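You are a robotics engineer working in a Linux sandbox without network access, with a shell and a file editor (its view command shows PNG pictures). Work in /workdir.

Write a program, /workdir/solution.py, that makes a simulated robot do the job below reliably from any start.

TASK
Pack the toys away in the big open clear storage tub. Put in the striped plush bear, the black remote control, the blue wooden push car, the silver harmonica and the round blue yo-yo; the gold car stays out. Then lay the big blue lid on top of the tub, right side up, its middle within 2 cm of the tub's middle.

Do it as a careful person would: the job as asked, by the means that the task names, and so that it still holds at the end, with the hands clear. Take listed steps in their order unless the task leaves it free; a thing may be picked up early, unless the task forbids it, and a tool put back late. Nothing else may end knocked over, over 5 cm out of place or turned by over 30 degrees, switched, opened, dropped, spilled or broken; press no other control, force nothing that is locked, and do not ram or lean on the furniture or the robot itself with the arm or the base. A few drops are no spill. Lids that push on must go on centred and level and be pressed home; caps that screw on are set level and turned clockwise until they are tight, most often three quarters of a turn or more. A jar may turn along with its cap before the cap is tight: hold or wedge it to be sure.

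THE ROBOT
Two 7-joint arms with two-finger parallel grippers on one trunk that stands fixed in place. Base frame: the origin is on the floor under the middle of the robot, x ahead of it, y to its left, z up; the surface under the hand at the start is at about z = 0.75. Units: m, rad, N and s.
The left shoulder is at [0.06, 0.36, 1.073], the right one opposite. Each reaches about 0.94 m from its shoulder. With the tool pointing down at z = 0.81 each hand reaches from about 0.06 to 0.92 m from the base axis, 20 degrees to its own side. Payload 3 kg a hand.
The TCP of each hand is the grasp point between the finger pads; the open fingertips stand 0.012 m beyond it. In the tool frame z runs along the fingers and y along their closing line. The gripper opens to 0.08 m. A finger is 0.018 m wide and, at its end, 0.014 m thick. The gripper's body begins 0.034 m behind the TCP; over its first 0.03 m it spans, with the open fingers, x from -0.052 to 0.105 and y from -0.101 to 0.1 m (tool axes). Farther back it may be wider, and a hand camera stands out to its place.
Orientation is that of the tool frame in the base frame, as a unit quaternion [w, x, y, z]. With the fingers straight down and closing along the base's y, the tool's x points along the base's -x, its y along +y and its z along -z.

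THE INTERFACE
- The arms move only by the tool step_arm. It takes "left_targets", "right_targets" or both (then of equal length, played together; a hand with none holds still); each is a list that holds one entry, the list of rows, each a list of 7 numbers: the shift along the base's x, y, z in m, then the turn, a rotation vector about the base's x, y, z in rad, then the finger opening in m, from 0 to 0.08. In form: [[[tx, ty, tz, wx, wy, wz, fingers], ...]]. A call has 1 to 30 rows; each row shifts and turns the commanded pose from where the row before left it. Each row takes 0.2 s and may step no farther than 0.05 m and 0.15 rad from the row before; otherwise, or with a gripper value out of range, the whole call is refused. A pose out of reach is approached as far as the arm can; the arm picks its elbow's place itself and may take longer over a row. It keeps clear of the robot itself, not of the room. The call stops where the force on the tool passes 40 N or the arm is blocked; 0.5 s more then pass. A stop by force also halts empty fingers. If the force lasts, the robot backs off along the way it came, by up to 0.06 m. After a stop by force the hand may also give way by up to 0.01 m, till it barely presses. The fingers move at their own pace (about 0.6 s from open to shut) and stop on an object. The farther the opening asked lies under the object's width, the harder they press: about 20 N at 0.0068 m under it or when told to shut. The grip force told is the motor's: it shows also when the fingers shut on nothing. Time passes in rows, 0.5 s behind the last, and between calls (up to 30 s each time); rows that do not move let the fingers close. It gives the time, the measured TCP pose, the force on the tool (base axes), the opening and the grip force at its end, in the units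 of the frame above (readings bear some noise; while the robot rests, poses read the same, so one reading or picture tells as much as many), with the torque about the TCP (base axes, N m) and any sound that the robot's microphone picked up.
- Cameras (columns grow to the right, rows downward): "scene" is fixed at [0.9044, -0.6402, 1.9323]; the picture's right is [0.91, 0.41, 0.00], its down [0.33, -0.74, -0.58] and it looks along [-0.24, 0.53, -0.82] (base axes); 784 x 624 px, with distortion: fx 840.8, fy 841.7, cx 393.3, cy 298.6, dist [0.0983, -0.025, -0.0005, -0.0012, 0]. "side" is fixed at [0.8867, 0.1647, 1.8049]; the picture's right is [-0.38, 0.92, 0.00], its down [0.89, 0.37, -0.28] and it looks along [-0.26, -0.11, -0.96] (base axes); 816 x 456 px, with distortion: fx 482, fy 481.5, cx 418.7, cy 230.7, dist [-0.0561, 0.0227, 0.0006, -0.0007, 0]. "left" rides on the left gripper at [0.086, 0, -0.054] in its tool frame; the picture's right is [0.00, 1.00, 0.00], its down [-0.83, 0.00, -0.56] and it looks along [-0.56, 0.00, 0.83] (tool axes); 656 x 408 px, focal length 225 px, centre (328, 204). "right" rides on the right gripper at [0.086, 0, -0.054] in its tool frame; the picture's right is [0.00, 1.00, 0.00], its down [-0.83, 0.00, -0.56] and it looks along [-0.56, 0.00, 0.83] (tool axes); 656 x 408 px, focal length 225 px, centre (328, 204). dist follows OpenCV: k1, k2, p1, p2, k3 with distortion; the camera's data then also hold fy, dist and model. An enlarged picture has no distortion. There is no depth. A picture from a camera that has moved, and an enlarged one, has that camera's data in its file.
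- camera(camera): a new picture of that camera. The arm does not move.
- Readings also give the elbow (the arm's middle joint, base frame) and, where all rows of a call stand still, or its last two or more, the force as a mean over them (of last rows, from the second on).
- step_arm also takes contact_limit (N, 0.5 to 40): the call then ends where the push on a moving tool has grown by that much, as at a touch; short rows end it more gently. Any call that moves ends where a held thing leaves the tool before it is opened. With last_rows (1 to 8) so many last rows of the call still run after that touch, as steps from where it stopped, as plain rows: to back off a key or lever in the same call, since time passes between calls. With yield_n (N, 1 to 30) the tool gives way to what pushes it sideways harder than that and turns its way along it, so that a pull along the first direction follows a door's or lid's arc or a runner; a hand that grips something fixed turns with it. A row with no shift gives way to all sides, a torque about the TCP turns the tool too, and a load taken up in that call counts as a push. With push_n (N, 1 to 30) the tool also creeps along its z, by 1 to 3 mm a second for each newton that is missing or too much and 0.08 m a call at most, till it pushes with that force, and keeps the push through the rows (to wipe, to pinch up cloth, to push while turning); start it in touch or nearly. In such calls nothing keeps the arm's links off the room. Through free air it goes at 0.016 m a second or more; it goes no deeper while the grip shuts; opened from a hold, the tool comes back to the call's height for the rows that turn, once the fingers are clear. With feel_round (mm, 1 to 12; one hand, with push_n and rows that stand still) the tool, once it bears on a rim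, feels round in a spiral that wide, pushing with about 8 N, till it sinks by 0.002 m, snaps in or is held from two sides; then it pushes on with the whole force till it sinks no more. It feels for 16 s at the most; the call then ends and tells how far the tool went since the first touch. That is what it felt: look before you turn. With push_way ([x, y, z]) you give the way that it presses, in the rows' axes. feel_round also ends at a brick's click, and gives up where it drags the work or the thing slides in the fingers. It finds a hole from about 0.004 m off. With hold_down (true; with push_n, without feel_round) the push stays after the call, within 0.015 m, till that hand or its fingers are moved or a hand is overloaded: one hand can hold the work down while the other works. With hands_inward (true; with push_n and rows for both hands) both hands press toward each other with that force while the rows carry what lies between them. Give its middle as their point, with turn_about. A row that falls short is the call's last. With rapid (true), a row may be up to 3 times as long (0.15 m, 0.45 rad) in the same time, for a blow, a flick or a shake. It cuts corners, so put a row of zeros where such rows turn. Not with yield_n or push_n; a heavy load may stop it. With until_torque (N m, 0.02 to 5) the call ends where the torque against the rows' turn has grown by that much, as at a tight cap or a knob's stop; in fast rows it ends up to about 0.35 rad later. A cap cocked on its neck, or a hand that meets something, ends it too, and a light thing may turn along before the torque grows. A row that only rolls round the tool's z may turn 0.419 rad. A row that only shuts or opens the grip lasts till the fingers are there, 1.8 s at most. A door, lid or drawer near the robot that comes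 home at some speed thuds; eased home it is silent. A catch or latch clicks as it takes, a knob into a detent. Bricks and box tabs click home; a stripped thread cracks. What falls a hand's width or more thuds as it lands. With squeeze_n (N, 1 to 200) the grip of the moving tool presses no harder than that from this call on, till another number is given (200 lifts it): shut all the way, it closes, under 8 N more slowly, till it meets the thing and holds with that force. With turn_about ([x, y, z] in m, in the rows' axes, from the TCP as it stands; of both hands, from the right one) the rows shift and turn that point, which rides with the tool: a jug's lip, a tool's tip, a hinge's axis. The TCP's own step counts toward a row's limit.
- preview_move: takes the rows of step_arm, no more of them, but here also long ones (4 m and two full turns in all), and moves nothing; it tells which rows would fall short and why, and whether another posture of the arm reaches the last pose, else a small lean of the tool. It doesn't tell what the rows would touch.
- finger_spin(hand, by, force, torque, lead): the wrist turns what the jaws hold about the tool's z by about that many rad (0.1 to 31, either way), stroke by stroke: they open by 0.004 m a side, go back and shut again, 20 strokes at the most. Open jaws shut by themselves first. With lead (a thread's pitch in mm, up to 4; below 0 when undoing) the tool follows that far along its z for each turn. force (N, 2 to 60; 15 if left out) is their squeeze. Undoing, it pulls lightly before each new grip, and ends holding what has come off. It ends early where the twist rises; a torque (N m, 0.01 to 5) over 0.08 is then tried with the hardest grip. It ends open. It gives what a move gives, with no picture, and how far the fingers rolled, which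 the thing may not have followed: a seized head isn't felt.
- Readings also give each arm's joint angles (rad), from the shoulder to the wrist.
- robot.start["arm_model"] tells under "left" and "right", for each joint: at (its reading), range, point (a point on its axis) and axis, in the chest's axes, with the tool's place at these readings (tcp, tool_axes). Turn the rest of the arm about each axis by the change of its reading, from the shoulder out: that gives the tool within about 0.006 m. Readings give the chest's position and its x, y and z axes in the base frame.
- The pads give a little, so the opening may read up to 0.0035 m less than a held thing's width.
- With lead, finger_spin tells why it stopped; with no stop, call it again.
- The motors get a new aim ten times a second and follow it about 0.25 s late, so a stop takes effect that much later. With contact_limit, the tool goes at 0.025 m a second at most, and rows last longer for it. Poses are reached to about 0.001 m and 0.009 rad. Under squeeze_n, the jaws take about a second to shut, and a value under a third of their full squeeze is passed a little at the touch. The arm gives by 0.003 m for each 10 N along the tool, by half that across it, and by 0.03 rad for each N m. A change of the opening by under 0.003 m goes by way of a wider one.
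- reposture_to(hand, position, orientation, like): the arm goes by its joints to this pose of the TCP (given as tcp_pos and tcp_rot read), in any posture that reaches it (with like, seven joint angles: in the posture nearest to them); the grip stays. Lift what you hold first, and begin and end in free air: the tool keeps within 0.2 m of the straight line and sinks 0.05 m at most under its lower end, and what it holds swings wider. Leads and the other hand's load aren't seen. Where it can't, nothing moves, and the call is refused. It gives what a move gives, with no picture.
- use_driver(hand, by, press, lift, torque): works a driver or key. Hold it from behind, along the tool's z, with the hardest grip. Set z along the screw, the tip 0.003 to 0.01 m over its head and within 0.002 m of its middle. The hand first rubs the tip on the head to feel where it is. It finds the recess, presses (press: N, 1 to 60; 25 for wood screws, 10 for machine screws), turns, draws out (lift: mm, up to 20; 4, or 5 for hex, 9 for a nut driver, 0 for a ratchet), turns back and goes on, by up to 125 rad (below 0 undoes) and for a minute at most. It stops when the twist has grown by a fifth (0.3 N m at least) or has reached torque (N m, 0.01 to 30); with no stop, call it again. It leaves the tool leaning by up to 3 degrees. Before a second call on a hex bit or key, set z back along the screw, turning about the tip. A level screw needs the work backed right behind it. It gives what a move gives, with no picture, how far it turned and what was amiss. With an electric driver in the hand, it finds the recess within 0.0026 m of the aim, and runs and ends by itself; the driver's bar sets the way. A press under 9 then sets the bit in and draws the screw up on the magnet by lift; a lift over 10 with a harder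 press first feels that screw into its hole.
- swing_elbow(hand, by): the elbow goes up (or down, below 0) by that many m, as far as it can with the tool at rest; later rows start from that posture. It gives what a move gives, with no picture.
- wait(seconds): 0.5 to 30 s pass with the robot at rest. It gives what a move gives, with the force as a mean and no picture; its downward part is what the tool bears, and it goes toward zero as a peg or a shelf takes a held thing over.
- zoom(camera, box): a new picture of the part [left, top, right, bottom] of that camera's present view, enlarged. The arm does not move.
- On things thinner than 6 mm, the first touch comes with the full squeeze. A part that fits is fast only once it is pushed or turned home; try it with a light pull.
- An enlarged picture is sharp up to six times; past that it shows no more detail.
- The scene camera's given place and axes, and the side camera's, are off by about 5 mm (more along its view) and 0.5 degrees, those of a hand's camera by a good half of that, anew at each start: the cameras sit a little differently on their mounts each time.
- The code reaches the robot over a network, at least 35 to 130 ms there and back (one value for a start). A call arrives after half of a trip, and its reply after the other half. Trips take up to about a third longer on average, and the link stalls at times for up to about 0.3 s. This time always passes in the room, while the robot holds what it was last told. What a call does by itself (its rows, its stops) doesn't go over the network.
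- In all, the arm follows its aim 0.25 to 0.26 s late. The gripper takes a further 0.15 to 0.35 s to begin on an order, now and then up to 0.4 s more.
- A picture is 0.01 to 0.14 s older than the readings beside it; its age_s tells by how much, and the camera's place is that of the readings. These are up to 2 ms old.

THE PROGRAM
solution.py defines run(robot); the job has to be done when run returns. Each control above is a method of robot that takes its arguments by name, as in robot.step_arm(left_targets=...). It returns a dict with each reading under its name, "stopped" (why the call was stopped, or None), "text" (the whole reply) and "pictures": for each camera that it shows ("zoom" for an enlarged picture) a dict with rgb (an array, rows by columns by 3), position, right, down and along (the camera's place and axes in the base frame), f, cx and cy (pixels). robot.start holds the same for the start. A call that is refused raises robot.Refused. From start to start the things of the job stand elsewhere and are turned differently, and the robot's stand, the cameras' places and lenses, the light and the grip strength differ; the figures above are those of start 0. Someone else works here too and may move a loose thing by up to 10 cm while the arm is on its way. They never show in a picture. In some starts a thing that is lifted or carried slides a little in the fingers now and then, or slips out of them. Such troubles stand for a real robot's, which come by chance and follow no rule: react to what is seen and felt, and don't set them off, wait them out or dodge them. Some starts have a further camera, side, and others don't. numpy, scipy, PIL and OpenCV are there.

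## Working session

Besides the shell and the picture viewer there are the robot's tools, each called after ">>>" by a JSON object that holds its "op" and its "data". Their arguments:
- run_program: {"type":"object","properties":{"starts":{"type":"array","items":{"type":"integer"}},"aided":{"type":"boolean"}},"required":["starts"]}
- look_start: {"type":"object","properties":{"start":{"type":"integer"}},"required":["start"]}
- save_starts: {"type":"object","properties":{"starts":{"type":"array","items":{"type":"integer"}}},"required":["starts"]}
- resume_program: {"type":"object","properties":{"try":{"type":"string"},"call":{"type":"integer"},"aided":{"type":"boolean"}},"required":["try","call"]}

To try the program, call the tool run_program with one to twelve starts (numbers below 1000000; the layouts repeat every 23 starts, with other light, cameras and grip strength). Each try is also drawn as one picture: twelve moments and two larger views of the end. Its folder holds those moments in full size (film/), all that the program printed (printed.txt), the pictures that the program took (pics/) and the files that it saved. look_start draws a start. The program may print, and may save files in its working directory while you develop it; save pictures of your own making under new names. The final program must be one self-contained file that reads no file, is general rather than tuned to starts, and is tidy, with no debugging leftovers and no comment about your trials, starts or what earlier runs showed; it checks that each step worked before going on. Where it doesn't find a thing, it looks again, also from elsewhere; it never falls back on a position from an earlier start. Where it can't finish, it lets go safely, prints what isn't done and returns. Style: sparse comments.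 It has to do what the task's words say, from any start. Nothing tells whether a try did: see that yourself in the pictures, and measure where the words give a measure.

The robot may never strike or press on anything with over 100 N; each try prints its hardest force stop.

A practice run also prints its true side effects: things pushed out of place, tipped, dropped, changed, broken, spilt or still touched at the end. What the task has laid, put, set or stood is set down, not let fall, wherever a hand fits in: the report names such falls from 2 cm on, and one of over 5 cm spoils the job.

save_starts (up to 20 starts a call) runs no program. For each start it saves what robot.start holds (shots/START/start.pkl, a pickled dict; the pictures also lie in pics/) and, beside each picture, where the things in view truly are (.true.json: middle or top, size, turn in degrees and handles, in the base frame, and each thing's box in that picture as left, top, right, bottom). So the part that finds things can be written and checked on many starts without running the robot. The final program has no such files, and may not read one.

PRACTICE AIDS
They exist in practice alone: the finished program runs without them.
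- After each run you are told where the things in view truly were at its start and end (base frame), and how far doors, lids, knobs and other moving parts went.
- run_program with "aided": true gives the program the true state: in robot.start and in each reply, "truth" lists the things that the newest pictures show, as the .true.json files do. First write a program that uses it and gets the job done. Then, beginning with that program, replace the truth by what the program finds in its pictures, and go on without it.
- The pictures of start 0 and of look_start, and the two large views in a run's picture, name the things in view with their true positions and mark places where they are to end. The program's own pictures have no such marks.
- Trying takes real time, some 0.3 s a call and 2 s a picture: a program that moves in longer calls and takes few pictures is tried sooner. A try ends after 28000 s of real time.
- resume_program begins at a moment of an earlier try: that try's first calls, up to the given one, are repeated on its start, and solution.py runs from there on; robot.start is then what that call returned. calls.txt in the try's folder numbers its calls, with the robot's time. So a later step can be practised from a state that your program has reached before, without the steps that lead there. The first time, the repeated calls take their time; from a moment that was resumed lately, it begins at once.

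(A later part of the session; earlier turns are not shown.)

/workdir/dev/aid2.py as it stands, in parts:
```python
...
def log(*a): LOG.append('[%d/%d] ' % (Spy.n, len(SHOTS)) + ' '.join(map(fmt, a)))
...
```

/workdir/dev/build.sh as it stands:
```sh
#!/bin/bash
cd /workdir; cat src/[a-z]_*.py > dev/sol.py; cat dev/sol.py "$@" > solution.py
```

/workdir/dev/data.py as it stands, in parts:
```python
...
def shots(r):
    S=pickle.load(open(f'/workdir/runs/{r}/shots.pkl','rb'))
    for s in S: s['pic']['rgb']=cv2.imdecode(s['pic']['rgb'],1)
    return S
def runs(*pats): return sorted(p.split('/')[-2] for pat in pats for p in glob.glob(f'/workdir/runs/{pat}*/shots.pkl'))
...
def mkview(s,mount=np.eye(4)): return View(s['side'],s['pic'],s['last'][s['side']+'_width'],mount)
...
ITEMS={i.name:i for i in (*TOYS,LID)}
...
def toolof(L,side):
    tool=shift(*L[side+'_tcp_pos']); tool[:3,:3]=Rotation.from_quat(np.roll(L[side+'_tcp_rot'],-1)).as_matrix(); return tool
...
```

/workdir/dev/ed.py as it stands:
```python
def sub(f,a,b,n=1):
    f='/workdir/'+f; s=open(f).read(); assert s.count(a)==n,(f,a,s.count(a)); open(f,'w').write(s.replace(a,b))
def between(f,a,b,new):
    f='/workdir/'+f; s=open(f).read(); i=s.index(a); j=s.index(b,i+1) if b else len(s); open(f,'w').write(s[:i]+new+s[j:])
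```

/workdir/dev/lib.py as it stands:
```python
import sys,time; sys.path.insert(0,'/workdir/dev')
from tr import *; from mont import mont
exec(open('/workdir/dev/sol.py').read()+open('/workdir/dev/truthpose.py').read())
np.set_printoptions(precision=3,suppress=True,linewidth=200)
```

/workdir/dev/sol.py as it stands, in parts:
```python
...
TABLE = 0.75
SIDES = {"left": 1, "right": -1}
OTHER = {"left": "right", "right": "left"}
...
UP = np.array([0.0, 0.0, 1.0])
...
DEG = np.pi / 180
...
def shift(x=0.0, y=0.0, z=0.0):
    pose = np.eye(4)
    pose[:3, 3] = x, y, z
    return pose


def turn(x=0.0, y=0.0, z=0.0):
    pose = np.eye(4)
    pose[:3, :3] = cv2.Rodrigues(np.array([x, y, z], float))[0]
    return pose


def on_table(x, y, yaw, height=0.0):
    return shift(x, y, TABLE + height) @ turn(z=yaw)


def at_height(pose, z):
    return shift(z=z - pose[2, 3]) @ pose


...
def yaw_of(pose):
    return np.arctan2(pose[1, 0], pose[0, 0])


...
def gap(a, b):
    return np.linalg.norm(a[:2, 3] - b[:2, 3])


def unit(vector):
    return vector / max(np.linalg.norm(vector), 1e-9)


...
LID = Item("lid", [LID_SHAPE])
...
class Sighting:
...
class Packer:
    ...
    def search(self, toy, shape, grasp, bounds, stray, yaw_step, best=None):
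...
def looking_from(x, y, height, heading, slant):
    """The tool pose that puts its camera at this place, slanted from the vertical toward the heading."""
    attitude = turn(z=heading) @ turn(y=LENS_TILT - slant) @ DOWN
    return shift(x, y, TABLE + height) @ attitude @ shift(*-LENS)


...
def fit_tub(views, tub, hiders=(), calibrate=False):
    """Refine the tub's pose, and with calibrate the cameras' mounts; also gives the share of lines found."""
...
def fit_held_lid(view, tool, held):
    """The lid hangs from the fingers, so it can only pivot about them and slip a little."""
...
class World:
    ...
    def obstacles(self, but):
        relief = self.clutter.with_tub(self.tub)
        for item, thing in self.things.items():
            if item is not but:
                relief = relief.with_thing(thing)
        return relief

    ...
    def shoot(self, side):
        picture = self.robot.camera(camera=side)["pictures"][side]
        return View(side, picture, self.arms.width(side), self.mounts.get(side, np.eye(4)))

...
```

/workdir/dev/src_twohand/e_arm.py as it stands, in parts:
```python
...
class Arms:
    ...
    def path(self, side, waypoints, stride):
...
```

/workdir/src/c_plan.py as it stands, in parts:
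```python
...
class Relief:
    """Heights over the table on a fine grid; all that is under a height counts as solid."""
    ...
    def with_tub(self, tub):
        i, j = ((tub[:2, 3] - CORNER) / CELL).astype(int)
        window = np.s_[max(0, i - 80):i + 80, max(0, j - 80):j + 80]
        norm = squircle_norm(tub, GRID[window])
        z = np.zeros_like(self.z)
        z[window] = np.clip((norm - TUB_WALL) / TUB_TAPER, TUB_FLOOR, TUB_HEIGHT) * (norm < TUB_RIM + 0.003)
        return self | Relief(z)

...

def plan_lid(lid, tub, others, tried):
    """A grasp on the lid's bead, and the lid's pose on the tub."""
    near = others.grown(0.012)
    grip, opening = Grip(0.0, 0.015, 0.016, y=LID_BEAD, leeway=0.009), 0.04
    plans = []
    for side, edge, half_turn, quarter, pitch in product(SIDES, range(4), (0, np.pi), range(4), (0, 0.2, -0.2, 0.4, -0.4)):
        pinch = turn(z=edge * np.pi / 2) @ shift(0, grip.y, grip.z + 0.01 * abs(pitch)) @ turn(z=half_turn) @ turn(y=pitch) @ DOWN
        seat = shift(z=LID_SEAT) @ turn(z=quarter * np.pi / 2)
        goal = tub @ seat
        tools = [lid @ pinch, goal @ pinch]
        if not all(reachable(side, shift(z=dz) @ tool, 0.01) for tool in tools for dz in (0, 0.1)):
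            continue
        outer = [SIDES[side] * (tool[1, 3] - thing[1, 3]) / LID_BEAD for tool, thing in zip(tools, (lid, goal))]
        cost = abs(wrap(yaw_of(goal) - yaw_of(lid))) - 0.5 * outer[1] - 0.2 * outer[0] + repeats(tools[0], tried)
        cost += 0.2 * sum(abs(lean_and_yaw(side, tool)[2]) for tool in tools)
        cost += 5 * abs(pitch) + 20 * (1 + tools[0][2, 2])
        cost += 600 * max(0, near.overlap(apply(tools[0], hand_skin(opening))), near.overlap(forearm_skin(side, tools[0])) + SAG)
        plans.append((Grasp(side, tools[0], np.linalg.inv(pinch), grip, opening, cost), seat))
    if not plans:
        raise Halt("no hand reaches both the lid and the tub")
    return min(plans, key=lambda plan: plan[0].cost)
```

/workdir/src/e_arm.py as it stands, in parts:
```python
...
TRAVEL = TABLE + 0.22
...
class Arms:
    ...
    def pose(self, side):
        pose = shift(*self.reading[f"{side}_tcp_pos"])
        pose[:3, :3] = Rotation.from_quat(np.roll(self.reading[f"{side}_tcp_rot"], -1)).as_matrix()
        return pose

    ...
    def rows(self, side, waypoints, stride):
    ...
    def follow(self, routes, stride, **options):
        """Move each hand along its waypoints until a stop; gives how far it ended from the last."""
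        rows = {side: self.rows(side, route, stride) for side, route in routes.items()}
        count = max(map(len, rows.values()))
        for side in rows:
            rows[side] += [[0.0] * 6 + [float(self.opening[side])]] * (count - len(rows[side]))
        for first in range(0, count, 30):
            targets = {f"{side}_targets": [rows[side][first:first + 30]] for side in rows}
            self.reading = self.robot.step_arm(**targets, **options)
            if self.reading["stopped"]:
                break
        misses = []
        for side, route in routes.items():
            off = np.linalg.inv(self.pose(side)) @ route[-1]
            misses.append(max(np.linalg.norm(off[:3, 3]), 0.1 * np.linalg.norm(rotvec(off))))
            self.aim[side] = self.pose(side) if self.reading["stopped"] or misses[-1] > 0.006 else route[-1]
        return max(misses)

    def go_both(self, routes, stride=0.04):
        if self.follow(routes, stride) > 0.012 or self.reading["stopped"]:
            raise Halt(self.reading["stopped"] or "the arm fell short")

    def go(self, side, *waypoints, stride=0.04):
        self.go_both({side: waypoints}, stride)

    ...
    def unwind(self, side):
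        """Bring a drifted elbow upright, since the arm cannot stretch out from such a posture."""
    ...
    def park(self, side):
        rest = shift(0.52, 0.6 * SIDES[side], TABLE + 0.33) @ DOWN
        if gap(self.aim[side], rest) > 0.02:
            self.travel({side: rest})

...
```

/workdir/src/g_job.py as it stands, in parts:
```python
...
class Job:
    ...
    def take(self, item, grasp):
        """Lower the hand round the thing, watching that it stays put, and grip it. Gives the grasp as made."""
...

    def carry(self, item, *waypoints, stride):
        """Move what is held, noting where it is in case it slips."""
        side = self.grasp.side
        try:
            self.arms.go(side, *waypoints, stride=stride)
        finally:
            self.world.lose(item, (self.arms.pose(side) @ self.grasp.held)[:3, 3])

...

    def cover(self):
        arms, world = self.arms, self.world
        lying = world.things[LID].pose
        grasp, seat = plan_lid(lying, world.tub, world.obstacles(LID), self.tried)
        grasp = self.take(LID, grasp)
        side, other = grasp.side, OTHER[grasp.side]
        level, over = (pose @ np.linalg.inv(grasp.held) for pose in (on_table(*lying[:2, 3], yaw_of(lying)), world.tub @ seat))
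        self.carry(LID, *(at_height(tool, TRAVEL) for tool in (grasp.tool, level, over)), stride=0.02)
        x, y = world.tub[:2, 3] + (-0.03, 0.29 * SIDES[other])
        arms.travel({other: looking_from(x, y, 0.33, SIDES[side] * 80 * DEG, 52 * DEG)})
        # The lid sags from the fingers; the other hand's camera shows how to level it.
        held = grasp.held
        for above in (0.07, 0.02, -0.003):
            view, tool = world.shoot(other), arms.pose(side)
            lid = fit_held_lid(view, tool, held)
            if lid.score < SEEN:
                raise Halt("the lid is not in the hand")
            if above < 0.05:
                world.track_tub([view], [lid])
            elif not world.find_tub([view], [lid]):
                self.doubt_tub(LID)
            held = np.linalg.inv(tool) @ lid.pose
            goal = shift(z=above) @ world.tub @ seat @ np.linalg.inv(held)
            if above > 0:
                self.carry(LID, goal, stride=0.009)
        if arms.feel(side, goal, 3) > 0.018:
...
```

```bash
cd /workdir; python - <<'E'
import glob,re
for f in sorted(glob.glob('runs/*/log.txt')):
    for l in open(f):
        m=re.search(r't (\d+) (.*) moved \[(.*)\]',l)
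        if m:
            d=[float(x) for x in m[3].split()]
            if (d[0]**2+d[1]**2)**.5>.025 and abs(d[2])<.002 and ('tub' in m[2]): print(f.split('/')[1],l.strip()[:100])
E
python - <<'E'
import sys; sys.path.insert(0,'/workdir/dev')
from data import *
for r in runs('018','020','035'):
    S=shots(r)
    out=[]
    for s in S:
        if s['tag'].endswith('cover'):
            o=OTHER[s['side']]; L=s['last']; t=s['truth']['blue tub lid']
            if L[o+'_width']<.02:
                v=mkview(s,s['mounts'][s['side']]); tool=toolof(L,o)
                guess=on_table(*t['centre'][:2],t['yaw']*DEG,tool[2,3]-TABLE-.016)
                if t['tilt']<6: guess=on_table(*t['centre'][:2],t['yaw']*DEG,t['centre'][2]-TABLE-.007)
                lid=fit_held_lid(v,tool,np.linalg.inv(tool)@guess)
                things=[Sighting(ITEMS[n].shapes[k],p) for n,(k,p) in s['things'].items() if n!='lid']
                tub,_,share=fit_tub([v],s['tub'],[lid]+things)
                bad=[fit_tub([v],shift(dx,dy)@s['tub'],[lid]+things) for dx,dy in ((.03,0),(0,.03),(0,-.03))]
                out.append('z%.0f sh%.2f gap%.0f wrong %s'%((t['centre'][2]-.857)*1e3,share,gap(tub,s['tub'])*1e3,' '.join('%.2f'%b[2] for b in bad)))
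    print(r,' | '.join(out))
E
```

```text
018_start109 [237/93]    t 483 clear storage tub moved [-0.109  0.012  0.   ] tilt 0
018_start105 z81 sh0.76 gap0 wrong 0.29 0.31 0.15 | z68 sh0.78 gap1 wrong 0.31 0.21 0.22 | z20 sh0.60 gap2 wrong 0.46 0.23 0.31
018_start106 z90 sh0.77 gap3 wrong 0.36 0.32 0.38 | z69 sh0.77 gap3 wrong 0.40 0.30 0.23 | z21 sh0.71 gap3 wrong 0.50 0.23 0.26
018_start107 z88 sh0.78 gap1 wrong 0.41 0.33 0.36 | z70 sh0.81 gap1 wrong 0.39 0.31 0.33 | z21 sh0.72 gap1 wrong 0.53 0.32 0.38
018_start109 z84 sh0.81 gap3 wrong 0.50 0.32 0.26 | z69 sh0.76 gap3 wrong 0.42 0.30 0.28 | z19 sh0.42 gap7 wrong 0.54 0.43 0.26
018_start112 z86 sh0.77 gap0 wrong 0.32 0.33 0.26 | z69 sh0.79 gap0 wrong 0.37 0.32 0.33 | z22 sh0.64 gap1 wrong 0.28 0.36 0.44
018_start113 z85 sh0.72 gap1 wrong 0.21 0.25 0.25 | z69 sh0.78 gap2 wrong 0.20 0.30 0.23 | z21 sh0.52 gap6 wrong 0.13 0.27 0.23
018_start116 z82 sh0.68 gap1 wrong 0.38 0.33 0.47 | z68 sh0.71 gap1 wrong 0.34 0.28 0.51 | z19 sh0.55 gap3 wrong 0.32 0.33 0.38
018_start99 z84 sh0.81 gap1 wrong 0.43 0.43 0.35 | z71 sh0.85 gap1 wrong 0.41 0.37 0.33 | z21 sh0.66 gap2 wrong 0.25 0.33 0.30
020_start109 z81 sh0.84 gap1 wrong 0.44 0.29 0.21 | z68 sh0.82 gap1 wrong 0.43 0.39 0.33 | z19 sh0.73 gap1 wrong 0.29 0.20 0.25
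020_start122 z77 sh0.81 gap1 wrong 0.34 0.40 0.43 | z71 sh0.82 gap0 wrong 0.41 0.31 0.48 | z21 sh0.36 gap7 wrong 0.43 0.35 0.18
020_start131 z76 sh0.81 gap1 wrong 0.37 0.42 0.28 | z71 sh0.84 gap0 wrong 0.34 0.36 0.34 | z22 sh0.71 gap2 wrong 0.35 0.27 0.36
020_start132 z83 sh0.83 gap2 wrong 0.32 0.23 0.39 | z71 sh0.81 gap2 wrong 0.26 0.17 0.40 | z21 sh0.74 gap2 wrong 0.45 0.25 0.27
020_start137 z87 sh0.84 gap0 wrong 0.28 0.51 0.35 | z68 sh0.80 gap0 wrong 0.34 0.50 0.41 | z19 sh0.62 gap1 wrong 0.22 0.10 0.33
020_start154 
035_start109 z85 sh0.77 gap2 wrong 0.20 0.52 0.38 | z69 sh0.81 gap5 wrong 0.26 0.18 0.30 | z20 sh0.64 gap2 wrong 0.42 0.18 0.33
035_start122 z83 sh0.74 gap1 wrong 0.39 0.24 0.24 | z71 sh0.77 gap1 wrong 0.41 0.29 0.28
035_start137 z80 sh0.78 gap1 wrong 0.45 0.23 0.53 | z68 sh0.78 gap1 wrong 0.48 0.21 0.41 | z19 sh0.70 gap2 wrong 0.42 0.25 0.38
035_start154 z96 sh0.81 gap1 wrong 0.25 0.23 0.33 | z69 sh0.76 gap1 wrong 0.27 0.32 0.26 | z18 sh0.72 gap2 wrong 0.29 0.38 0.24
035_start22 z82 sh0.80 gap1 wrong 0.63 0.23 0.46 | z70 sh0.78 gap1 wrong 0.60 0.14 0.49 | z19 sh0.69 gap3 wrong 0.38 0.27 0.43
035_start246 z89 sh0.74 gap1 wrong 0.32 0.24 0.28 | z70 sh0.74 gap1 wrong 0.31 0.29 0.31 | z21 sh0.68 gap1 wrong 0.29 0.43 0.33
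035_start247 z73 sh0.77 gap3 wrong 0.35 0.26 0.24 | z78 sh0.81 gap3 wrong 0.38 0.35 0.38 | z19 sh0.63 gap3 wrong 0.42 0.23 0.38
035_start249 z83 sh0.64 gap8 wrong 0.38 0.39 0.23 | z71 sh0.58 gap9 wrong 0.30 0.33 0.33 | z19 sh0.50 gap7 wrong 0.45 0.20 0.31
035_start87 z78 sh0.80 gap3 wrong 0.23 0.28 0.38 | z67 sh0.79 gap3 wrong 0.27 0.30 0.42 | z18 sh0.78 gap3 wrong 0.28 0.27 0.38
035_start99 z87 sh0.82 gap0 wrong 0.35 0.26 0.29 | z71 sh0.82 gap0 wrong 0.28 0.28 0.29 | z23 sh0.50 gap17 wrong 0.33 0.27 0.37
```

```bash
cd /workdir; cp -r src dev/src_v1c; cat > /tmp/e.py <<'E'
import sys; sys.path.insert(0,'/workdir/dev')
from ed import *
sub('src/e_arm.py',"            rows[side] += [[0.0] * 6 + [float(self.opening[side])]] * (count - len(rows[side]))",
"            rows[side][:0] = [[0.0] * 6 + [float(self.opening[side])]] * (count - len(rows[side]))")
sub('src/e_arm.py','''"""Move each hand along its waypoints until a stop; gives how far it ended from the last."""''','''"""Move the hands along their waypoints, to arrive together, until a stop; gives how far short they ended."""''')
J='src/g_job.py'
sub(J,'''    def carry(self, item, *waypoints, stride):
        """Move what is held, noting where it is in case it slips."""
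        side = self.grasp.side
        try:
            self.arms.go(side, *waypoints, stride=stride)
''','''    def carry(self, item, *waypoints, stride, escort=None):
        """Move what is held, noting where it is in case it slips. The escort is a route for the other hand."""
        side = self.grasp.side
        try:
            self.arms.go_both({side: waypoints, OTHER[side]: escort} if escort else {side: waypoints}, stride)
''')
between(J,"    def cover(self):","            view, tool = world.shoot(other), arms.pose(side)",'''    def cover(self):
        arms, world = self.arms, self.world
        lying = world.things[LID].pose
        grasp, seat = plan_lid(lying, world.tub, world.obstacles(LID), self.tried)
        side, other = grasp.side, OTHER[grasp.side]
        arms.park(other)
        arms.unwind(other)
        grasp = self.take(LID, grasp)
        held = sagging(grasp.held)
        level = on_table(*lying[:2, 3], yaw_of(lying)) @ np.linalg.inv(held)
        over = shift(z=0.045) @ world.tub @ seat @ np.linalg.inv(held)
        x, y = world.tub[:2, 3] + (-0.03, 0.29 * SIDES[other])
        watch = looking_from(x, y, 0.33, SIDES[side] * 80 * DEG, 52 * DEG)
        self.carry(LID, at_height(grasp.tool, TRAVEL), at_height(level, TRAVEL), over, stride=0.02, escort=[watch])
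        # The other hand's camera shows how the lid really hangs.
        for above in (0.03, 0.018, -0.003):
''')
sub(J,"if above < 0.05:","if above < 0.03:")
sub('src/c_plan.py','''def plan_lid(lid, tub, others, tried):''','''def sagging(held):
    """How the lid sits in the hand, roughly, once it hangs by the pinched edge."""
    edge = np.linalg.inv(held)[:3, 3]
    return held @ shift(*edge) @ turn(*10 * DEG * unit(np.cross(edge, UP))) @ shift(*-edge)


def plan_lid(lid, tub, others, tried):''')
E
python /tmp/e.py; dev/build.sh; python - <<'E'
import sys; sys.path.insert(0,'/workdir/dev')
from data import *
lid=on_table(.4,-.14,-np.pi/2); tub=on_table(.57,.15,1.5)
g,seat=plan_lid(lid,tub,Relief().with_tub(tub),[])
print(g.side,g.tool[:3,3],(g.tool@g.held)[:3,3],(g.tool@sagging(g.held))[:3,3],(shift(z=0.045) @ tub @ seat @ np.linalg.inv(sagging(g.held))))
E
sed -n '/def cover/,/^def run/p' src/g_job.py;  dev/build.sh dev/truthpose.py dev/aid2.py
```

```text
left [ 0.4   -0.019  0.765] [ 0.4  -0.14  0.75] [ 0.4   -0.136  0.729] [[-0.997  0.07  -0.012  0.579]
 [ 0.071  0.982 -0.173  0.271]
 [-0.    -0.174 -0.985  0.91 ]
 [ 0.     0.     0.     1.   ]]
    def cover(self):
        arms, world = self.arms, self.world
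        lying = world.things[LID].pose
        grasp, seat = plan_lid(lying, world.tub, world.obstacles(LID), self.tried)
        side, other = grasp.side, OTHER[grasp.side]
        arms.park(other)
        arms.unwind(other)
        grasp = self.take(LID, grasp)
        held = sagging(grasp.held)
        level = on_table(*lying[:2, 3], yaw_of(lying)) @ np.linalg.inv(held)
        over = shift(z=0.045) @ world.tub @ seat @ np.linalg.inv(held)
        x, y = world.tub[:2, 3] + (-0.03, 0.29 * SIDES[other])
        watch = looking_from(x, y, 0.33, SIDES[side] * 80 * DEG, 52 * DEG)
        self.carry(LID, at_height(grasp.tool, TRAVEL), at_height(level, TRAVEL), over, stride=0.02, escort=[watch])
        # The other hand's camera shows how the lid really hangs.
        for above in (0.03, 0.018, -0.003):
            view, tool = world.shoot(other), arms.pose(side)
            lid = fit_held_lid(view, tool, held)
            if lid.score < SEEN:
                raise Halt("the lid is not in the hand")
            if above < 0.03:
                world.track_tub([view], [lid])
            elif not world.find_tub([view], [lid]):
                self.doubt_tub(LID)
            held = np.linalg.inv(tool) @ lid.pose
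            goal = shift(z=above) @ world.tub @ seat @ np.linalg.inv(held)
            if above > 0:
                self.carry(LID, goal, stride=0.009)
        if arms.feel(side, goal, 3) > 0.018:
            raise Halt("the lid does not go down on the tub")
        self.let_go(0.03)
        world.put(LID, Sighting(LID_SHAPE, world.tub @ seat))
        world.track_tub([world.shoot(other)])


def run(robot):
```

>>> {"op": "run_program", "data": {"starts": [247,122,112,113,12,131,137,249], "aided": true}}

```text
start 247: the program ran to its end; ended at 545 s after 240 calls; force stops 0; side effects: none; picture: runs/036_start247/film.png
truly, at the start (base frame, m): striped plush bear middle [0.604, -0.209, 0.78]; clear storage tub middle [0.49, 0.078, 0.804], turned -90.0 degrees; blue wooden push car middle [0.719, 0.204, 0.785], turned -30.0 degrees; black remote control middle [0.759, -0.182, 0.765], turned -62.0 degrees; yo-yo middle [0.88, 0.12, 0.768], turned -3.0 degrees; harmonica middle [0.881, -0.022, 0.76], turned 166.0 degrees; blue tub lid middle [0.37, -0.242, 0.757], turned -90.0 degrees; rear push car wheels middle [0.686, 0.223, 0.766], turned to 0.0 degrees (shut 0.0, open 360.0); battery middle [0.56, 0.285, 0.761], turned 3.0 degrees; battery middle [0.56, 0.32, 0.761], turned 0.0 degrees; white battery tray middle [0.56, 0.32, 0.757], turned -90.0 degrees; front push car wheels middle [0.752, 0.185, 0.766], turned to 0.0 degrees (shut 0.0, open 360.0); battery middle [0.56, 0.355, 0.761], turned -3.0 degrees; kitchen scale tare button middle [0.729, 0.32, 0.769], slid to -0.0 (shut 0.0, open 0.002)
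truly, at the end (base frame, m): striped plush bear middle [0.493, 0.016, 0.784]; clear storage tub middle [0.489, 0.081, 0.804], turned -90.0 degrees; blue wooden push car middle [0.499, 0.138, 0.789], turned -179.0 degrees; black remote control middle [0.456, 0.087, 0.769], turned -3.0 degrees; yo-yo middle [0.553, 0.073, 0.772], turned -2.0 degrees; harmonica middle [0.456, 0.086, 0.795], turned -1.0 degrees; blue tub lid middle [0.49, 0.081, 0.857], turned -90.0 degrees; sponge middle [0.55, 0.495, 0.766]; plastic cup middle [0.675, 0.52, 0.8], turned -90.0 degrees; surface spray bottle trigger middle [0.844, 0.52, 0.93], turned to -0.0 degrees (shut 0.0, open 20.0); rear axle middle [0.663, -0.484, 0.765], turned to -0.0 degrees (shut 0.0, open 360.0); right car door middle [0.721, -0.516, 0.779], turned to 0.0 degrees (shut 0.0, open 60.0); small steel screwdriver middle [0.691, -0.587, 0.754], turned -149.0 degrees; gold toy car middle [0.715, -0.483, 0.781], turned -89.0 degrees; left car door middle [0.72, -0.449, 0.779], turned to 0.0 degrees (shut 0.0, open 60.0); microfibre cloth middle [0.501, 0.809, 0.743], its own corners [[0.346, 0.968, 0.744], [0.343, 0.665, 0.744], [0.647, 0.657, 0.743], [0.649, 0.959, 0.746]], 100% lying open
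truly, parts that move: rear push car wheels turns from 0 (shut) to 360 (open) degrees: 0 at the start, -81.8 to 0 on the way, -76.5 at the end; front push car wheels turns from 0 (shut) to 360 (open) degrees: 0 at the start, -85.7 to 0 on the way, -79.6 at the end; kitchen scale tare button slides from 0 (shut) to 2 (open) mm: -0 at the start, -0 to -0 on the way, -0 at the end; rear axle turns from 0 (shut) to 360 (open) degrees: -0 at the start, -0 to -0 on the way, -0 at the end; orange forward key slides from 0 (shut) to 2 (open) mm: -0 at the start, -0 to -0 on the way, -0 at the end; black reverse key slides from 0 (shut) to 2 (open) mm: -0 at the start, -0 to -0 on the way, -0 at the end; surface spray bottle trigger turns from 0 (shut) to 20 (open) degrees: -0 at the start, -0 to -0 on the way, -0 at the end; left car door turns from 0 (shut) to 60 (open) degrees: 0 at the start, 0 to 0 on the way, 0 at the end

start 122: the program ran to its end; ended at 516 s after 228 calls; force stops 0; side effects: none; picture: runs/036_start122/film.png
truly, at the start (base frame, m): striped plush bear middle [0.641, -0.214, 0.78]; clear storage tub middle [0.57, 0.151, 0.804], turned 86.0 degrees; blue wooden push car middle [0.742, 0.348, 0.785], turned -33.0 degrees; black remote control middle [0.771, -0.181, 0.765], turned -108.0 degrees; yo-yo middle [0.884, 0.127, 0.768], turned 110.0 degrees; harmonica middle [0.884, 0.028, 0.76], turned 141.0 degrees; blue tub lid middle [0.401, -0.14, 0.757], turned -90.0 degrees; battery middle [0.56, 0.435, 0.761], turned 3.0 degrees; rear push car wheels middle [0.71, 0.369, 0.766], turned to 0.0 degrees (shut 0.0, open 360.0); black reverse key middle [0.758, -0.175, 0.766], slid to -0.0 (shut 0.0, open 0.002);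 battery middle [0.56, 0.47, 0.761], turned 0.0 degrees; left car door middle [0.751, -0.348, 0.779], turned to 0.0 degrees (shut 0.0, open 60.0); white battery tray middle [0.56, 0.47, 0.757], turned -90.0 degrees; orange forward key middle [0.766, -0.145, 0.767], slid to -0.0 (shut 0.0, open 0.002); rear axle middle [0.694, -0.382, 0.765], turned to -0.0 degrees (shut 0.0, open 360.0); front push car wheels middle [0.774, 0.327, 0.766], turned to 0.0 degrees (shut 0.0, open 360.0)
truly, at the end (base frame, m): striped plush bear middle [0.564, 0.104, 0.784]; clear storage tub middle [0.572, 0.157, 0.804], turned 86.0 degrees; blue wooden push car middle [0.576, 0.215, 0.789], turned -4.0 degrees; black remote control middle [0.606, 0.164, 0.769], turned 177.0 degrees; yo-yo middle [0.501, 0.162, 0.772], turned 29.0 degrees; harmonica middle [0.611, 0.164, 0.795], turned -2.0 degrees; blue tub lid middle [0.572, 0.157, 0.857], turned -93.0 degrees; sponge middle [0.55, 0.645, 0.766]; plastic cup middle [0.675, 0.67, 0.8], turned -90.0 degrees; battery middle [0.56, 0.505, 0.761], turned -3.0 degrees; battery middle [0.56, 0.47, 0.761], turned 0.0 degrees; white battery tray middle [0.56, 0.47, 0.757], turned -90.0 degrees; battery middle [0.56, 0.435, 0.761], turned 3.0 degrees; surface spray bottle trigger middle [0.844, 0.67, 0.93], turned to -0.0 degrees (shut 0.0, open 20.0); kitchen scale tare button middle [0.729, 0.47, 0.769], slid to -0.0 (shut 0.0, open 0.002); small steel screwdriver middle [0.721, -0.485, 0.754], turned -149.0 degrees
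truly, parts that move: rear push car wheels turns from 0 (shut) to 360 (open) degrees: 0 at the start, -8.4 to 1.5 on the way, -8.4 at the end; black reverse key slides from 0 (shut) to 2 (open) mm: -0 at the start, -0 to -0 on the way, -0 at the end; left car door turns from 0 (shut) to 60 (open) degrees: 0 at the start, 0 to 0 on the way, 0 at the end; orange forward key slides from 0 (shut) to 2 (open) mm: -0 at the start, -0 to -0 on the way, -0 at the end; rear axle turns from 0 (shut) to 360 (open) degrees: -0 at the start, -0 to -0 on the way, -0 at the end; front push car wheels turns from 0 (shut) to 360 (open) degrees: 0 at the start, 0 to 1.6 on the way, 0.4 at the end; right car door turns from 0 (shut) to 60 (open) degrees: 0 at the start, 0 to 0 on the way, 0 at the end; left front wheel turns from 0 (shut) to 360 (open) degrees: 0 at the start, 0 to 0 on the way, 0 at the end

start 112: the program ran to its end; ended at 413 s after 177 calls; force stops 0; side effects: none; picture: runs/036_start112/film.png
truly, at the start (base frame, m): striped plush bear middle [0.502, -0.37, 0.78]; clear storage tub middle [0.487, 0.186, 0.804], turned 110.0 degrees; blue wooden push car middle [0.852, 0.381, 0.785], turned -1.0 degrees; black remote control middle [0.713, -0.092, 0.765], turned 3.0 degrees; yo-yo middle [0.875, 0.132, 0.768], turned 96.0 degrees; harmonica middle [0.691, 0.054, 0.76], turned -64.0 degrees; blue tub lid middle [0.37, -0.167, 0.757], turned -90.0 degrees; battery middle [0.56, 0.485, 0.761], turned 3.0 degrees; battery middle [0.56, 0.52, 0.761], turned 0.0 degrees; white battery tray middle [0.56, 0.52, 0.757], turned -90.0 degrees; left car door middle [0.72, -0.374, 0.779], turned to 0.0 degrees (shut 0.0, open 60.0);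 rear axle middle [0.663, -0.409, 0.765], turned to -0.0 degrees (shut 0.0, open 360.0); orange forward key middle [0.681, -0.109, 0.767], slid to -0.0 (shut 0.0, open 0.002); battery middle [0.56, 0.555, 0.761], turned -3.0 degrees; gold toy car middle [0.715, -0.408, 0.781], turned -89.0 degrees; right car door middle [0.721, -0.441, 0.779], turned to 0.0 degrees (shut 0.0, open 60.0)
truly, at the end (base frame, m): striped plush bear middle [0.423, 0.165, 0.785]; clear storage tub middle [0.488, 0.186, 0.804], turned 109.0 degrees; blue wooden push car middle [0.536, 0.218, 0.789], turned -70.0 degrees; black remote control middle [0.479, 0.217, 0.769], turned -70.0 degrees; yo-yo middle [0.498, 0.131, 0.772], turned 11.0 degrees; harmonica middle [0.476, 0.219, 0.795], turned 109.0 degrees; blue tub lid middle [0.488, 0.186, 0.857], turned -69.0 degrees; battery middle [0.56, 0.555, 0.761], turned -3.0 degrees; sponge middle [0.55, 0.695, 0.766]; battery middle [0.56, 0.52, 0.761], turned 0.0 degrees; white battery tray middle [0.56, 0.52, 0.757], turned -90.0 degrees; battery middle [0.56, 0.485, 0.761], turned 3.0 degrees; plastic cup middle [0.675, 0.72, 0.8], turned -90.0 degrees; kitchen scale tare button middle [0.729, 0.52, 0.769], slid to -0.0 (shut 0.0, open 0.002); small steel screwdriver middle [0.691, -0.513, 0.754], turned -149.0 degrees; right car door middle [0.721, -0.441, 0.779], turned to 0.0 degrees (shut 0.0, open 60.0)
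truly, parts that move: left car door turns from 0 (shut) to 60 (open) degrees: 0 at the start, 0 to 0 on the way, 0 at the end; rear axle turns from 0 (shut) to 360 (open) degrees: -0 at the start, -0 to -0 on the way, -0 at the end; orange forward key slides from 0 (shut) to 2 (open) mm: -0 at the start, -0 to -0 on the way, -0 at the end; right car door turns from 0 (shut) to 60 (open) degrees: 0 at the start, 0 to 0 on the way, 0 at the end; left front wheel turns from 0 (shut) to 360 (open) degrees: 0 at the start, 0 to 0 on the way, 0 at the end; rear push car wheels turns from 0 (shut) to 360 (open) degrees: 0 at the start, -0.8 to 0.4 on the way, -0.8 at the end; black reverse key slides from 0 (shut) to 2 (open) mm: -0 at the start, -0 to -0 on the way, -0 at the end; clear pencil case lid turns from 0 (shut) to 110 (open) degrees: 134.7 at the start, 134.7 to 134.7 on the way, 134.7 at the end

start 113: the program ran to its end; ended at 486 s after 212 calls; force stops 0; side effects: none; picture: runs/036_start113/film.png
truly, at the start (base frame, m): striped plush bear middle [0.607, -0.201, 0.78]; clear storage tub middle [0.543, 0.144, 0.804], turned 106.0 degrees; blue wooden push car middle [0.769, 0.291, 0.785], turned -79.0 degrees; black remote control middle [0.761, -0.229, 0.765], turned -77.0 degrees; yo-yo middle [0.873, -0.006, 0.768], turned 128.0 degrees; harmonica middle [0.57, -0.076, 0.76], turned 167.0 degrees; blue tub lid middle [0.37, -0.228, 0.757], turned -90.0 degrees; battery middle [0.56, 0.385, 0.761], turned 3.0 degrees; black reverse key middle [0.747, -0.23, 0.766], slid to -0.0 (shut 0.0, open 0.002); orange forward key middle [0.738, -0.201, 0.767], slid to -0.0 (shut 0.0, open 0.002); left car door middle [0.72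, -0.436, 0.779], turned to 0.0 degrees (shut 0.0, open 60.0); front push car wheels middle [0.776, 0.254, 0.766], turned to -0.0 degrees (shut 0.0, open 360.0); battery middle [0.56, 0.42, 0.761], turned 0.0 degrees
truly, at the end (base frame, m): striped plush bear middle [0.523, 0.204, 0.785]; clear storage tub middle [0.545, 0.139, 0.804], turned 106.0 degrees; blue wooden push car middle [0.571, 0.087, 0.789], turned 19.0 degrees; black remote control middle [0.575, 0.142, 0.769], turned -164.0 degrees; yo-yo middle [0.479, 0.131, 0.772], turned 42.0 degrees; harmonica middle [0.58, 0.146, 0.795], turned 16.0 degrees; blue tub lid middle [0.545, 0.14, 0.857], turned -74.0 degrees; sponge middle [0.55, 0.595, 0.766]; plastic cup middle [0.675, 0.62, 0.8], turned -90.0 degrees; battery middle [0.56, 0.455, 0.761], turned -3.0 degrees; rear axle middle [0.663, -0.47, 0.765], turned to -0.0 degrees (shut 0.0, open 360.0); battery middle [0.56, 0.42, 0.761], turned 0.0 degrees; right car door middle [0.721, -0.503, 0.779], turned to 0.0 degrees (shut 0.0, open 60.0); small steel screwdriver middle [0.69, -0.574, 0.754], turned -149.0 degrees; white battery tray middle [0.56, 0.42, 0.757], turned -90.0 degrees; gold toy car middle [0.715, -0.469, 0.781], turned -89.0 degrees
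truly, parts that move: black reverse key slides from 0 (shut) to 2 (open) mm: -0 at the start, -0 to -0 on the way, -0 at the end; orange forward key slides from 0 (shut) to 2 (open) mm: -0 at the start, -0 to -0 on the way, -0 at the end; left car door turns from 0 (shut) to 60 (open) degrees: 0 at the start, 0 to 0 on the way, 0 at the end; front push car wheels turns from 0 (shut) to 360 (open) degrees: -0 at the start, -5.9 to 3.1 on the way, 2.9 at the end; rear axle turns from 0 (shut) to 360 (open) degrees: -0 at the start, -0 to -0 on the way, -0 at the end; rear push car wheels turns from 0 (shut) to 360 (open) degrees: -0 at the start, -6.6 to 2.2 on the way, 2.1 at the end; clear pencil case lid turns from 0 (shut) to 110 (open) degrees: 134.7 at the start, 134.7 to 134.7 on the way, 134.7 at the end; kitchen scale tare button slides from 0 (shut) to 2 (open) mm: -0 at the start, -0 to -0 on the way, -0 at the end

start 12: the program ran to its end; ended at 475 s after 210 calls; force stops 0; side effects: none; picture: runs/036_start12/film.png
truly, at the start (base frame, m): striped plush bear middle [0.666, -0.042, 0.78]; clear storage tub middle [0.565, 0.298, 0.804], turned -88.0 degrees; blue wooden push car middle [0.823, 0.409, 0.785], turned 92.0 degrees; black remote control middle [0.823, -0.047, 0.765], turned -55.0 degrees; yo-yo middle [0.803, 0.07, 0.768], turned 51.0 degrees; harmonica middle [0.731, 0.117, 0.76], turned -88.0 degrees; blue tub lid middle [0.42, -0.037, 0.757], turned -90.0 degrees; battery middle [0.61, 0.485, 0.761], turned 3.0 degrees; battery middle [0.61, 0.52, 0.761], turned 0.0 degrees; white battery tray middle [0.61, 0.52, 0.757], turned -90.0 degrees; battery middle [0.61, 0.555, 0.761], turned -3.0 degrees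; kitchen scale tare button middle [0.779, 0.52, 0.769], slid to -0.0 (shut 0.0, open 0.002)
truly, at the end (base frame, m): striped plush bear middle [0.504, 0.301, 0.784]; clear storage tub middle [0.568, 0.297, 0.804], turned -88.0 degrees; blue wooden push car middle [0.622, 0.293, 0.789], turned -83.0 degrees; black remote control middle [0.568, 0.276, 0.769], turned -88.0 degrees; yo-yo middle [0.566, 0.367, 0.772], turned -115.0 degrees; harmonica middle [0.569, 0.259, 0.795], turned 92.0 degrees; blue tub lid middle [0.568, 0.298, 0.857], turned -88.0 degrees; battery middle [0.61, 0.555, 0.761], turned -3.0 degrees; sponge middle [0.6, 0.695, 0.766]; battery middle [0.61, 0.52, 0.761], turned 0.0 degrees; white battery tray middle [0.61, 0.52, 0.757], turned -90.0 degrees; battery middle [0.61, 0.485, 0.761], turned 3.0 degrees; plastic cup middle [0.725, 0.72, 0.8], turned -90.0 degrees; kitchen scale tare button middle [0.779, 0.52, 0.769], slid to -0.0 (shut 0.0, open 0.002); surface spray bottle trigger middle [0.894, 0.72, 0.93], turned to -0.0 degrees (shut 0.0, open 20.0); rear push car wheels middle [0.617, 0.33, 0.77], turned to -11.9 degrees (shut 0.0, open 360.0)
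truly, parts that move: kitchen scale tare button slides from 0 (shut) to 2 (open) mm: -0 at the start, -0 to -0 on the way, -0 at the end; rear axle turns from 0 (shut) to 360 (open) degrees: -0 at the start, -0 to -0 on the way, -0 at the end; left car door turns from 0 (shut) to 60 (open) degrees: 0 at the start, 0 to 0 on the way, 0 at the end; left front wheel turns from 0 (shut) to 360 (open) degrees: 0 at the start, 0 to 0 on the way, 0 at the end; right car door turns from 0 (shut) to 60 (open) degrees: 0 at the start, 0 to 0 on the way, 0 at the end; rear push car wheels turns from 0 (shut) to 360 (open) degrees: 0 at the start, -13.8 to 0 on the way, -11.9 at the end; right front wheel turns from 0 (shut) to 360 (open) degrees: 0 at the start, 0 to 0 on the way, 0 at the end; black reverse key slides from 0 (shut) to 2 (open) mm: -0 at the start, -0 to -0 on the way, -0 at the end

start 131: the program ran to its end; ended at 556 s after 241 calls; force stops 0; side effects: none; picture: runs/036_start131/film.png
truly, at the start (base frame, m): striped plush bear middle [0.587, -0.162, 0.78]; clear storage tub middle [0.556, 0.192, 0.804], turned 172.0 degrees; blue wooden push car middle [0.773, 0.149, 0.785], turned 87.0 degrees; black remote control middle [0.756, -0.26, 0.765], turned -6.0 degrees; yo-yo middle [0.896, 0.031, 0.768], turned 78.0 degrees; harmonica middle [0.768, -0.097, 0.76], turned 129.0 degrees; blue tub lid middle [0.37, -0.23, 0.757], turned -90.0 degrees; orange forward key middle [0.722, -0.272, 0.767], slid to -0.0 (shut 0.0, open 0.002); black reverse key middle [0.753, -0.274, 0.766], slid to -0.0 (shut 0.0, open 0.002); left car door middle [0.72, -0.437, 0.779], turned to 0.0 degrees (shut 0.0, open 60.0)
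truly, at the end (base frame, m): striped plush bear middle [0.488, 0.219, 0.784]; clear storage tub middle [0.553, 0.204, 0.804], turned 171.0 degrees; blue wooden push car middle [0.601, 0.202, 0.789], turned 80.0 degrees; black remote control middle [0.561, 0.234, 0.769], turned -98.0 degrees; yo-yo middle [0.536, 0.134, 0.772], turned 146.0 degrees; harmonica middle [0.56, 0.244, 0.795], turned 80.0 degrees; blue tub lid middle [0.553, 0.204, 0.857], turned -100.0 degrees; sponge middle [0.55, 0.595, 0.766]; plastic cup middle [0.675, 0.62, 0.8], turned -90.0 degrees; battery middle [0.56, 0.455, 0.761], turned -3.0 degrees; surface spray bottle trigger middle [0.844, 0.62, 0.93], turned to -0.0 degrees (shut 0.0, open 20.0); rear axle middle [0.663, -0.471, 0.765], turned to -0.0 degrees (shut 0.0, open 360.0); battery middle [0.56, 0.42, 0.761], turned 0.0 degrees; right car door middle [0.721, -0.504, 0.779], turned to 0.0 degrees (shut 0.0, open 60.0); white battery tray middle [0.56, 0.42, 0.757], turned -90.0 degrees; small steel screwdriver middle [0.69, -0.575, 0.754], turned -149.0 degrees
truly, parts that move: orange forward key slides from 0 (shut) to 2 (open) mm: -0 at the start, -0 to -0 on the way, -0 at the end; black reverse key slides from 0 (shut) to 2 (open) mm: -0 at the start, -0 to -0 on the way, -0 at the end; left car door turns from 0 (shut) to 60 (open) degrees: 0 at the start, 0 to 0 on the way, 0 at the end; rear axle turns from 0 (shut) to 360 (open) degrees: -0 at the start, -0 to -0 on the way, -0 at the end; front push car wheels turns from 0 (shut) to 360 (open) degrees: 0 at the start, -20.3 to 0 on the way, -20.1 at the end; kitchen scale tare button slides from 0 (shut) to 2 (open) mm: -0 at the start, -0 to -0 on the way, -0 at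 the end; rear push car wheels turns from 0 (shut) to 360 (open) degrees: 0 at the start, -15.6 to 0 on the way, -15.4 at the end; clear pencil case lid turns from 0 (shut) to 110 (open) degrees: 134.7 at the start, 134.7 to 134.7 on the way, 134.7 at the end

start 137: the program ran to its end; ended at 475 s after 204 calls; force stops 0; side effects: none; picture: runs/036_start137/film.png
truly, at the start (base frame, m): striped plush bear middle [0.543, -0.238, 0.78]; clear storage tub middle [0.482, 0.014, 0.804], turned -86.0 degrees; blue wooden push car middle [0.639, 0.301, 0.785], turned 84.0 degrees; black remote control middle [0.703, -0.382, 0.765], turned -25.0 degrees; yo-yo middle [0.918, -0.113, 0.768], turned 62.0 degrees; harmonica middle [0.772, -0.024, 0.76], turned -100.0 degrees; blue tub lid middle [0.317, -0.29, 0.757], turned -90.0 degrees; rear push car wheels middle [0.635, 0.263, 0.766], turned to 0.0 degrees (shut 0.0, open 360.0); battery middle [0.56, 0.285, 0.761], turned 3.0 degrees; front push car wheels middle [0.643, 0.339, 0.766], turned to 0.0 degrees (shut 0.0, open 360.0); kitchen scale tare button middle [0.729, 0.32, 0.769], slid to -0.0 (shut 0.0, open 0.002); battery middle [0.56, 0.32, 0.761], turned 0.0 degrees; white battery tray middle [0.56, 0.32, 0.757], turned -90.0 degrees; battery middle [0.56, 0.355, 0.761], turned -3.0 degrees
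truly, at the end (base frame, m): striped plush bear middle [0.478, 0.084, 0.785]; clear storage tub middle [0.483, 0.015, 0.804], turned -86.0 degrees; blue wooden push car middle [0.498, -0.039, 0.789], turned 4.0 degrees; black remote control middle [0.519, 0.012, 0.769], turned -176.0 degrees; yo-yo middle [0.415, 0.011, 0.772], turned 33.0 degrees; harmonica middle [0.522, 0.015, 0.795], turned 3.0 degrees; blue tub lid middle [0.483, 0.015, 0.857], turned -87.0 degrees; sponge middle [0.55, 0.495, 0.766]; plastic cup middle [0.675, 0.52, 0.8], turned -90.0 degrees; right car door middle [0.668, -0.564, 0.779], turned to 0.0 degrees (shut 0.0, open 60.0); gold toy car middle [0.662, -0.531, 0.781], turned -89.0 degrees; left car door middle [0.667, -0.497, 0.779], turned to 0.0 degrees (shut 0.0, open 60.0); small steel screwdriver middle [0.638, -0.635, 0.754], turned -149.0 degrees; surface spray bottle trigger middle [0.844, 0.52, 0.93], turned to -0.0 degrees (shut 0.0, open 20.0); left front wheel middle [0.714, -0.494, 0.765], turned to 0.0 degrees (shut 0.0, open 360.0); microfibre cloth middle [0.501, 0.809, 0.743], its own corners [[0.346, 0.968, 0.744], [0.343, 0.665, 0.744], [0.647, 0.657, 0.743], [0.649, 0.959, 0.746]], 100% lying open
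truly, parts that move: rear push car wheels turns from 0 (shut) to 360 (open) degrees: 0 at the start, 0 to 21.3 on the way, 19.4 at the end; front push car wheels turns from 0 (shut) to 360 (open) degrees: 0 at the start, 0 to 21.8 on the way, 20 at the end; kitchen scale tare button slides from 0 (shut) to 2 (open) mm: -0 at the start, -0 to -0 on the way, -0 at the end; orange forward key slides from 0 (shut) to 2 (open) mm: -0 at the start, -0 to -0 on the way, -0 at the end; black reverse key slides from 0 (shut) to 2 (open) mm: -0 at the start, -0 to -0 on the way, -0 at the end; surface spray bottle trigger turns from 0 (shut) to 20 (open) degrees: -0 at the start, -0 to -0 on the way, -0 at the end; left car door turns from 0 (shut) to 60 (open) degrees: 0 at the start, 0 to 0 on the way, 0 at the end; rear axle turns from 0 (shut) to 360 (open) degrees: -0 at the start, -0 to -0 on the way, -0 at the end

start 249: the program ran to its end; ended at 508 s after 211 calls; force stops 0; side effects: none; picture: runs/036_start249/film.png
truly, at the start (base frame, m): striped plush bear middle [0.609, -0.276, 0.78]; clear storage tub middle [0.454, 0.13, 0.804], turned -90.0 degrees; blue wooden push car middle [0.626, 0.071, 0.785], turned -108.0 degrees; black remote control middle [0.743, -0.233, 0.765], turned -60.0 degrees; yo-yo middle [0.855, -0.012, 0.768], turned 80.0 degrees; harmonica middle [0.622, -0.091, 0.76], turned 54.0 degrees; blue tub lid middle [0.334, -0.19, 0.757], turned -90.0 degrees; rear push car wheels middle [0.638, 0.107, 0.766], turned to 0.0 degrees (shut 0.0, open 360.0); front push car wheels middle [0.614, 0.035, 0.766], turned to 0.0 degrees (shut 0.0, open 360.0); battery middle [0.56, 0.385, 0.761], turned 3.0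 degrees; left car door middle [0.685, -0.398, 0.779], turned to 0.0 degrees (shut 0.0, open 60.0); orange forward key middle [0.712, -0.213, 0.767], slid to -0.0 (shut 0.0, open 0.002); black reverse key middle [0.73, -0.238, 0.766], slid to -0.0 (shut 0.0, open 0.002); gold toy car middle [0.68, -0.431, 0.781], turned -89.0 degrees; rear axle middle [0.628, -0.432, 0.765], turned to -0.0 degrees (shut 0.0, open 360.0); battery middle [0.56, 0.42, 0.761], turned 0.0 degrees
truly, at the end (base frame, m): striped plush bear middle [0.462, 0.062, 0.786]; clear storage tub middle [0.455, 0.129, 0.804], turned -90.0 degrees; blue wooden push car middle [0.464, 0.185, 0.789], turned 1.0 degrees; black remote control middle [0.488, 0.132, 0.769], turned -179.0 degrees; yo-yo middle [0.396, 0.129, 0.772], turned -82.0 degrees; harmonica middle [0.495, 0.134, 0.795], turned 0.0 degrees; blue tub lid middle [0.455, 0.129, 0.857], turned -91.0 degrees; sponge middle [0.55, 0.595, 0.766]; plastic cup middle [0.675, 0.62, 0.8], turned -90.0 degrees; battery middle [0.56, 0.455, 0.761], turned -3.0 degrees; surface spray bottle trigger middle [0.844, 0.62, 0.93], turned to -0.0 degrees (shut 0.0, open 20.0); small steel screwdriver middle [0.655, -0.535, 0.754], turned -149.0 degrees; right car door middle [0.686, -0.465, 0.779], turned to 0.0 degrees (shut 0.0, open 60.0); battery middle [0.56, 0.42, 0.761], turned 0.0 degrees; rear axle middle [0.628, -0.432, 0.765], turned to -0.0 degrees (shut 0.0, open 360.0); white battery tray middle [0.56, 0.42, 0.757], turned -90.0 degrees
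truly, parts that move: rear push car wheels turns from 0 (shut) to 360 (open) degrees: 0 at the start, -9.1 to 0 on the way, -9.1 at the end; front push car wheels turns from 0 (shut) to 360 (open) degrees: 0 at the start, -2.1 to 13.5 on the way, 11.4 at the end; left car door turns from 0 (shut) to 60 (open) degrees: 0 at the start, 0 to 0 on the way, 0 at the end; orange forward key slides from 0 (shut) to 2 (open) mm: -0 at the start, -0 to -0 on the way, -0 at the end; black reverse key slides from 0 (shut) to 2 (open) mm: -0 at the start, -0 to -0 on the way, -0 at the end; rear axle turns from 0 (shut) to 360 (open) degrees: -0 at the start, -0 to -0 on the way, -0 at the end; left front wheel turns from 0 (shut) to 360 (open) degrees: 0 at the start, 0 to 0 on the way, 0 at the end; clear pencil case lid turns from 0 (shut) to 110 (open) degrees: 134.7 at the start, 134.7 to 134.7 on the way, 134.7 at the end
```

```bash
cd /workdir; for d in runs/036_start*; do echo "== $d"; sed -n '/TAKE lid/,$p' $d/log.txt | grep -E "width|feel|held|HALT|False" | cut -c1-80 | tr -s ' ' | sed 's/^\[[0-9/]*\]//' | tr '\n' '|'; echo; done; dev/build.sh; python -m pyflakes solution.py 2>&1 | head; python - <<'E'
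import ast,re
s=open('/workdir/solution.py').read(); t=ast.parse(s)
names={n.name for n in ast.walk(t) if isinstance(n,(ast.FunctionDef,ast.ClassDef))}|{x.id for n in t.body if isinstance(n,ast.Assign) for tg in n.targets for x in ast.walk(tg) if isinstance(x,ast.Name)}|{a.name for n in t.body if isinstance(n,ast.ImportFrom) for a in n.names}
print([n for n in names if len(re.findall(r'\b'+n+r'\b',s))<2], max(map(len,s.splitlines())), len(s.splitlines()))
print([l for l in s.splitlines() if re.search(r'open\(|pickle|truth|print\(',l)])
E
```

```text
== runs/036_start112
 width 0.016| held lid e[ 1 -1 0] y-1 t3/2 s0.90| held lid e[ 0 -1 -2] y-2 t0/1 s0.93| held lid e[-1 0 -3] y-2 t1/1 s0.94|
== runs/036_start113
 width 0.016| held lid e[ 0 0 -2] y-0 t3/2 s0.93| track False tub e[-1 -1] y-0| held lid e[ 0 0 -1] y-1 t1/1 s0.95| track False tub e[ 0 -1] y-1| held lid e[-1 -1 -1] y-1 t0/1 s0.96| track False tub e[ 0 -1] y-1| feel left 0.004|
== runs/036_start12
 width 0.016| STOP stopped in row 6 (left hand): the held thing left the tool; the| HALT stopped in row 6 (left hand): the held thing left the tool; the co| width 0.016| held lid e[-1 0 1] y0 t5/4 s0.93| held lid e[ 0 0 -1] y0 t0/2 s0.92| held lid e[-2 1 0] y0 t1/2 s0.94| feel left 0.004|
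== runs/036_start122
 width 0.016| held lid e[0 1 1] y-0 t1/1 s0.92| held lid e[0 1 0] y-1 t0/2 s0.93| held lid e[0 0 0] y-1 t1/2 s0.94| feel left 0.007|
== runs/036_start131
 width 0.016| STOP stopped in row 17 (left hand): the held thing left the tool; th| HALT stopped in row 17 (left hand): the held thing left the tool; the c| width 0.016| held lid e[ 1 1 -2] y2 t5/3 s0.87| held lid e[ 0 0 -1] y1 t1/2 s0.91| held lid e[ 1 0 -1] y1 t1/1 s0.95| feel left 0.003|
== runs/036_start137
 width 0.016| held lid e[0 0 0] y1 t2/1 s0.89| held lid e[ 0 0 -1] y1 t1/1 s0.91| held lid e[0 0 0] y1 t1/1 s0.95| feel left 0.003|
== runs/036_start247
 width 0.016| STOP stopped in row 14 (left hand): the held thing left the tool; th| HALT stopped in row 14 (left hand): the held thing left the tool; the c| width 0.016| held lid e[-1 -1 -1] y-0 t2/0 s0.89| held lid e[-1 -1 0] y0 t1/2 s0.91| track False tub e[-2 0] y-0| held lid e[-1 -1 -1] y0 t1/2 s0.93| track False tub e[-2 0] y-0| feel left 0.004| track False tub e[-1 0] y-0|
== runs/036_start249
 width 0.016| held lid e[1 2 1] y1 t1/1 s0.88| track False tub e[0 1] y0| held lid e[0 3 1] y0 t0/0 s0.90| track False tub e[0 0] y-0| held lid e[0 2 1] y0 t0/0 s0.92| track False tub e[0 0] y-0| feel left 0.005|
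python3.13: No module named pyflakes
['run', '__or__'] 130 1701
['        print(f"Stopped, because {trouble}. Not in place:", ", ".join(item.name for item in job.undone()))']
```

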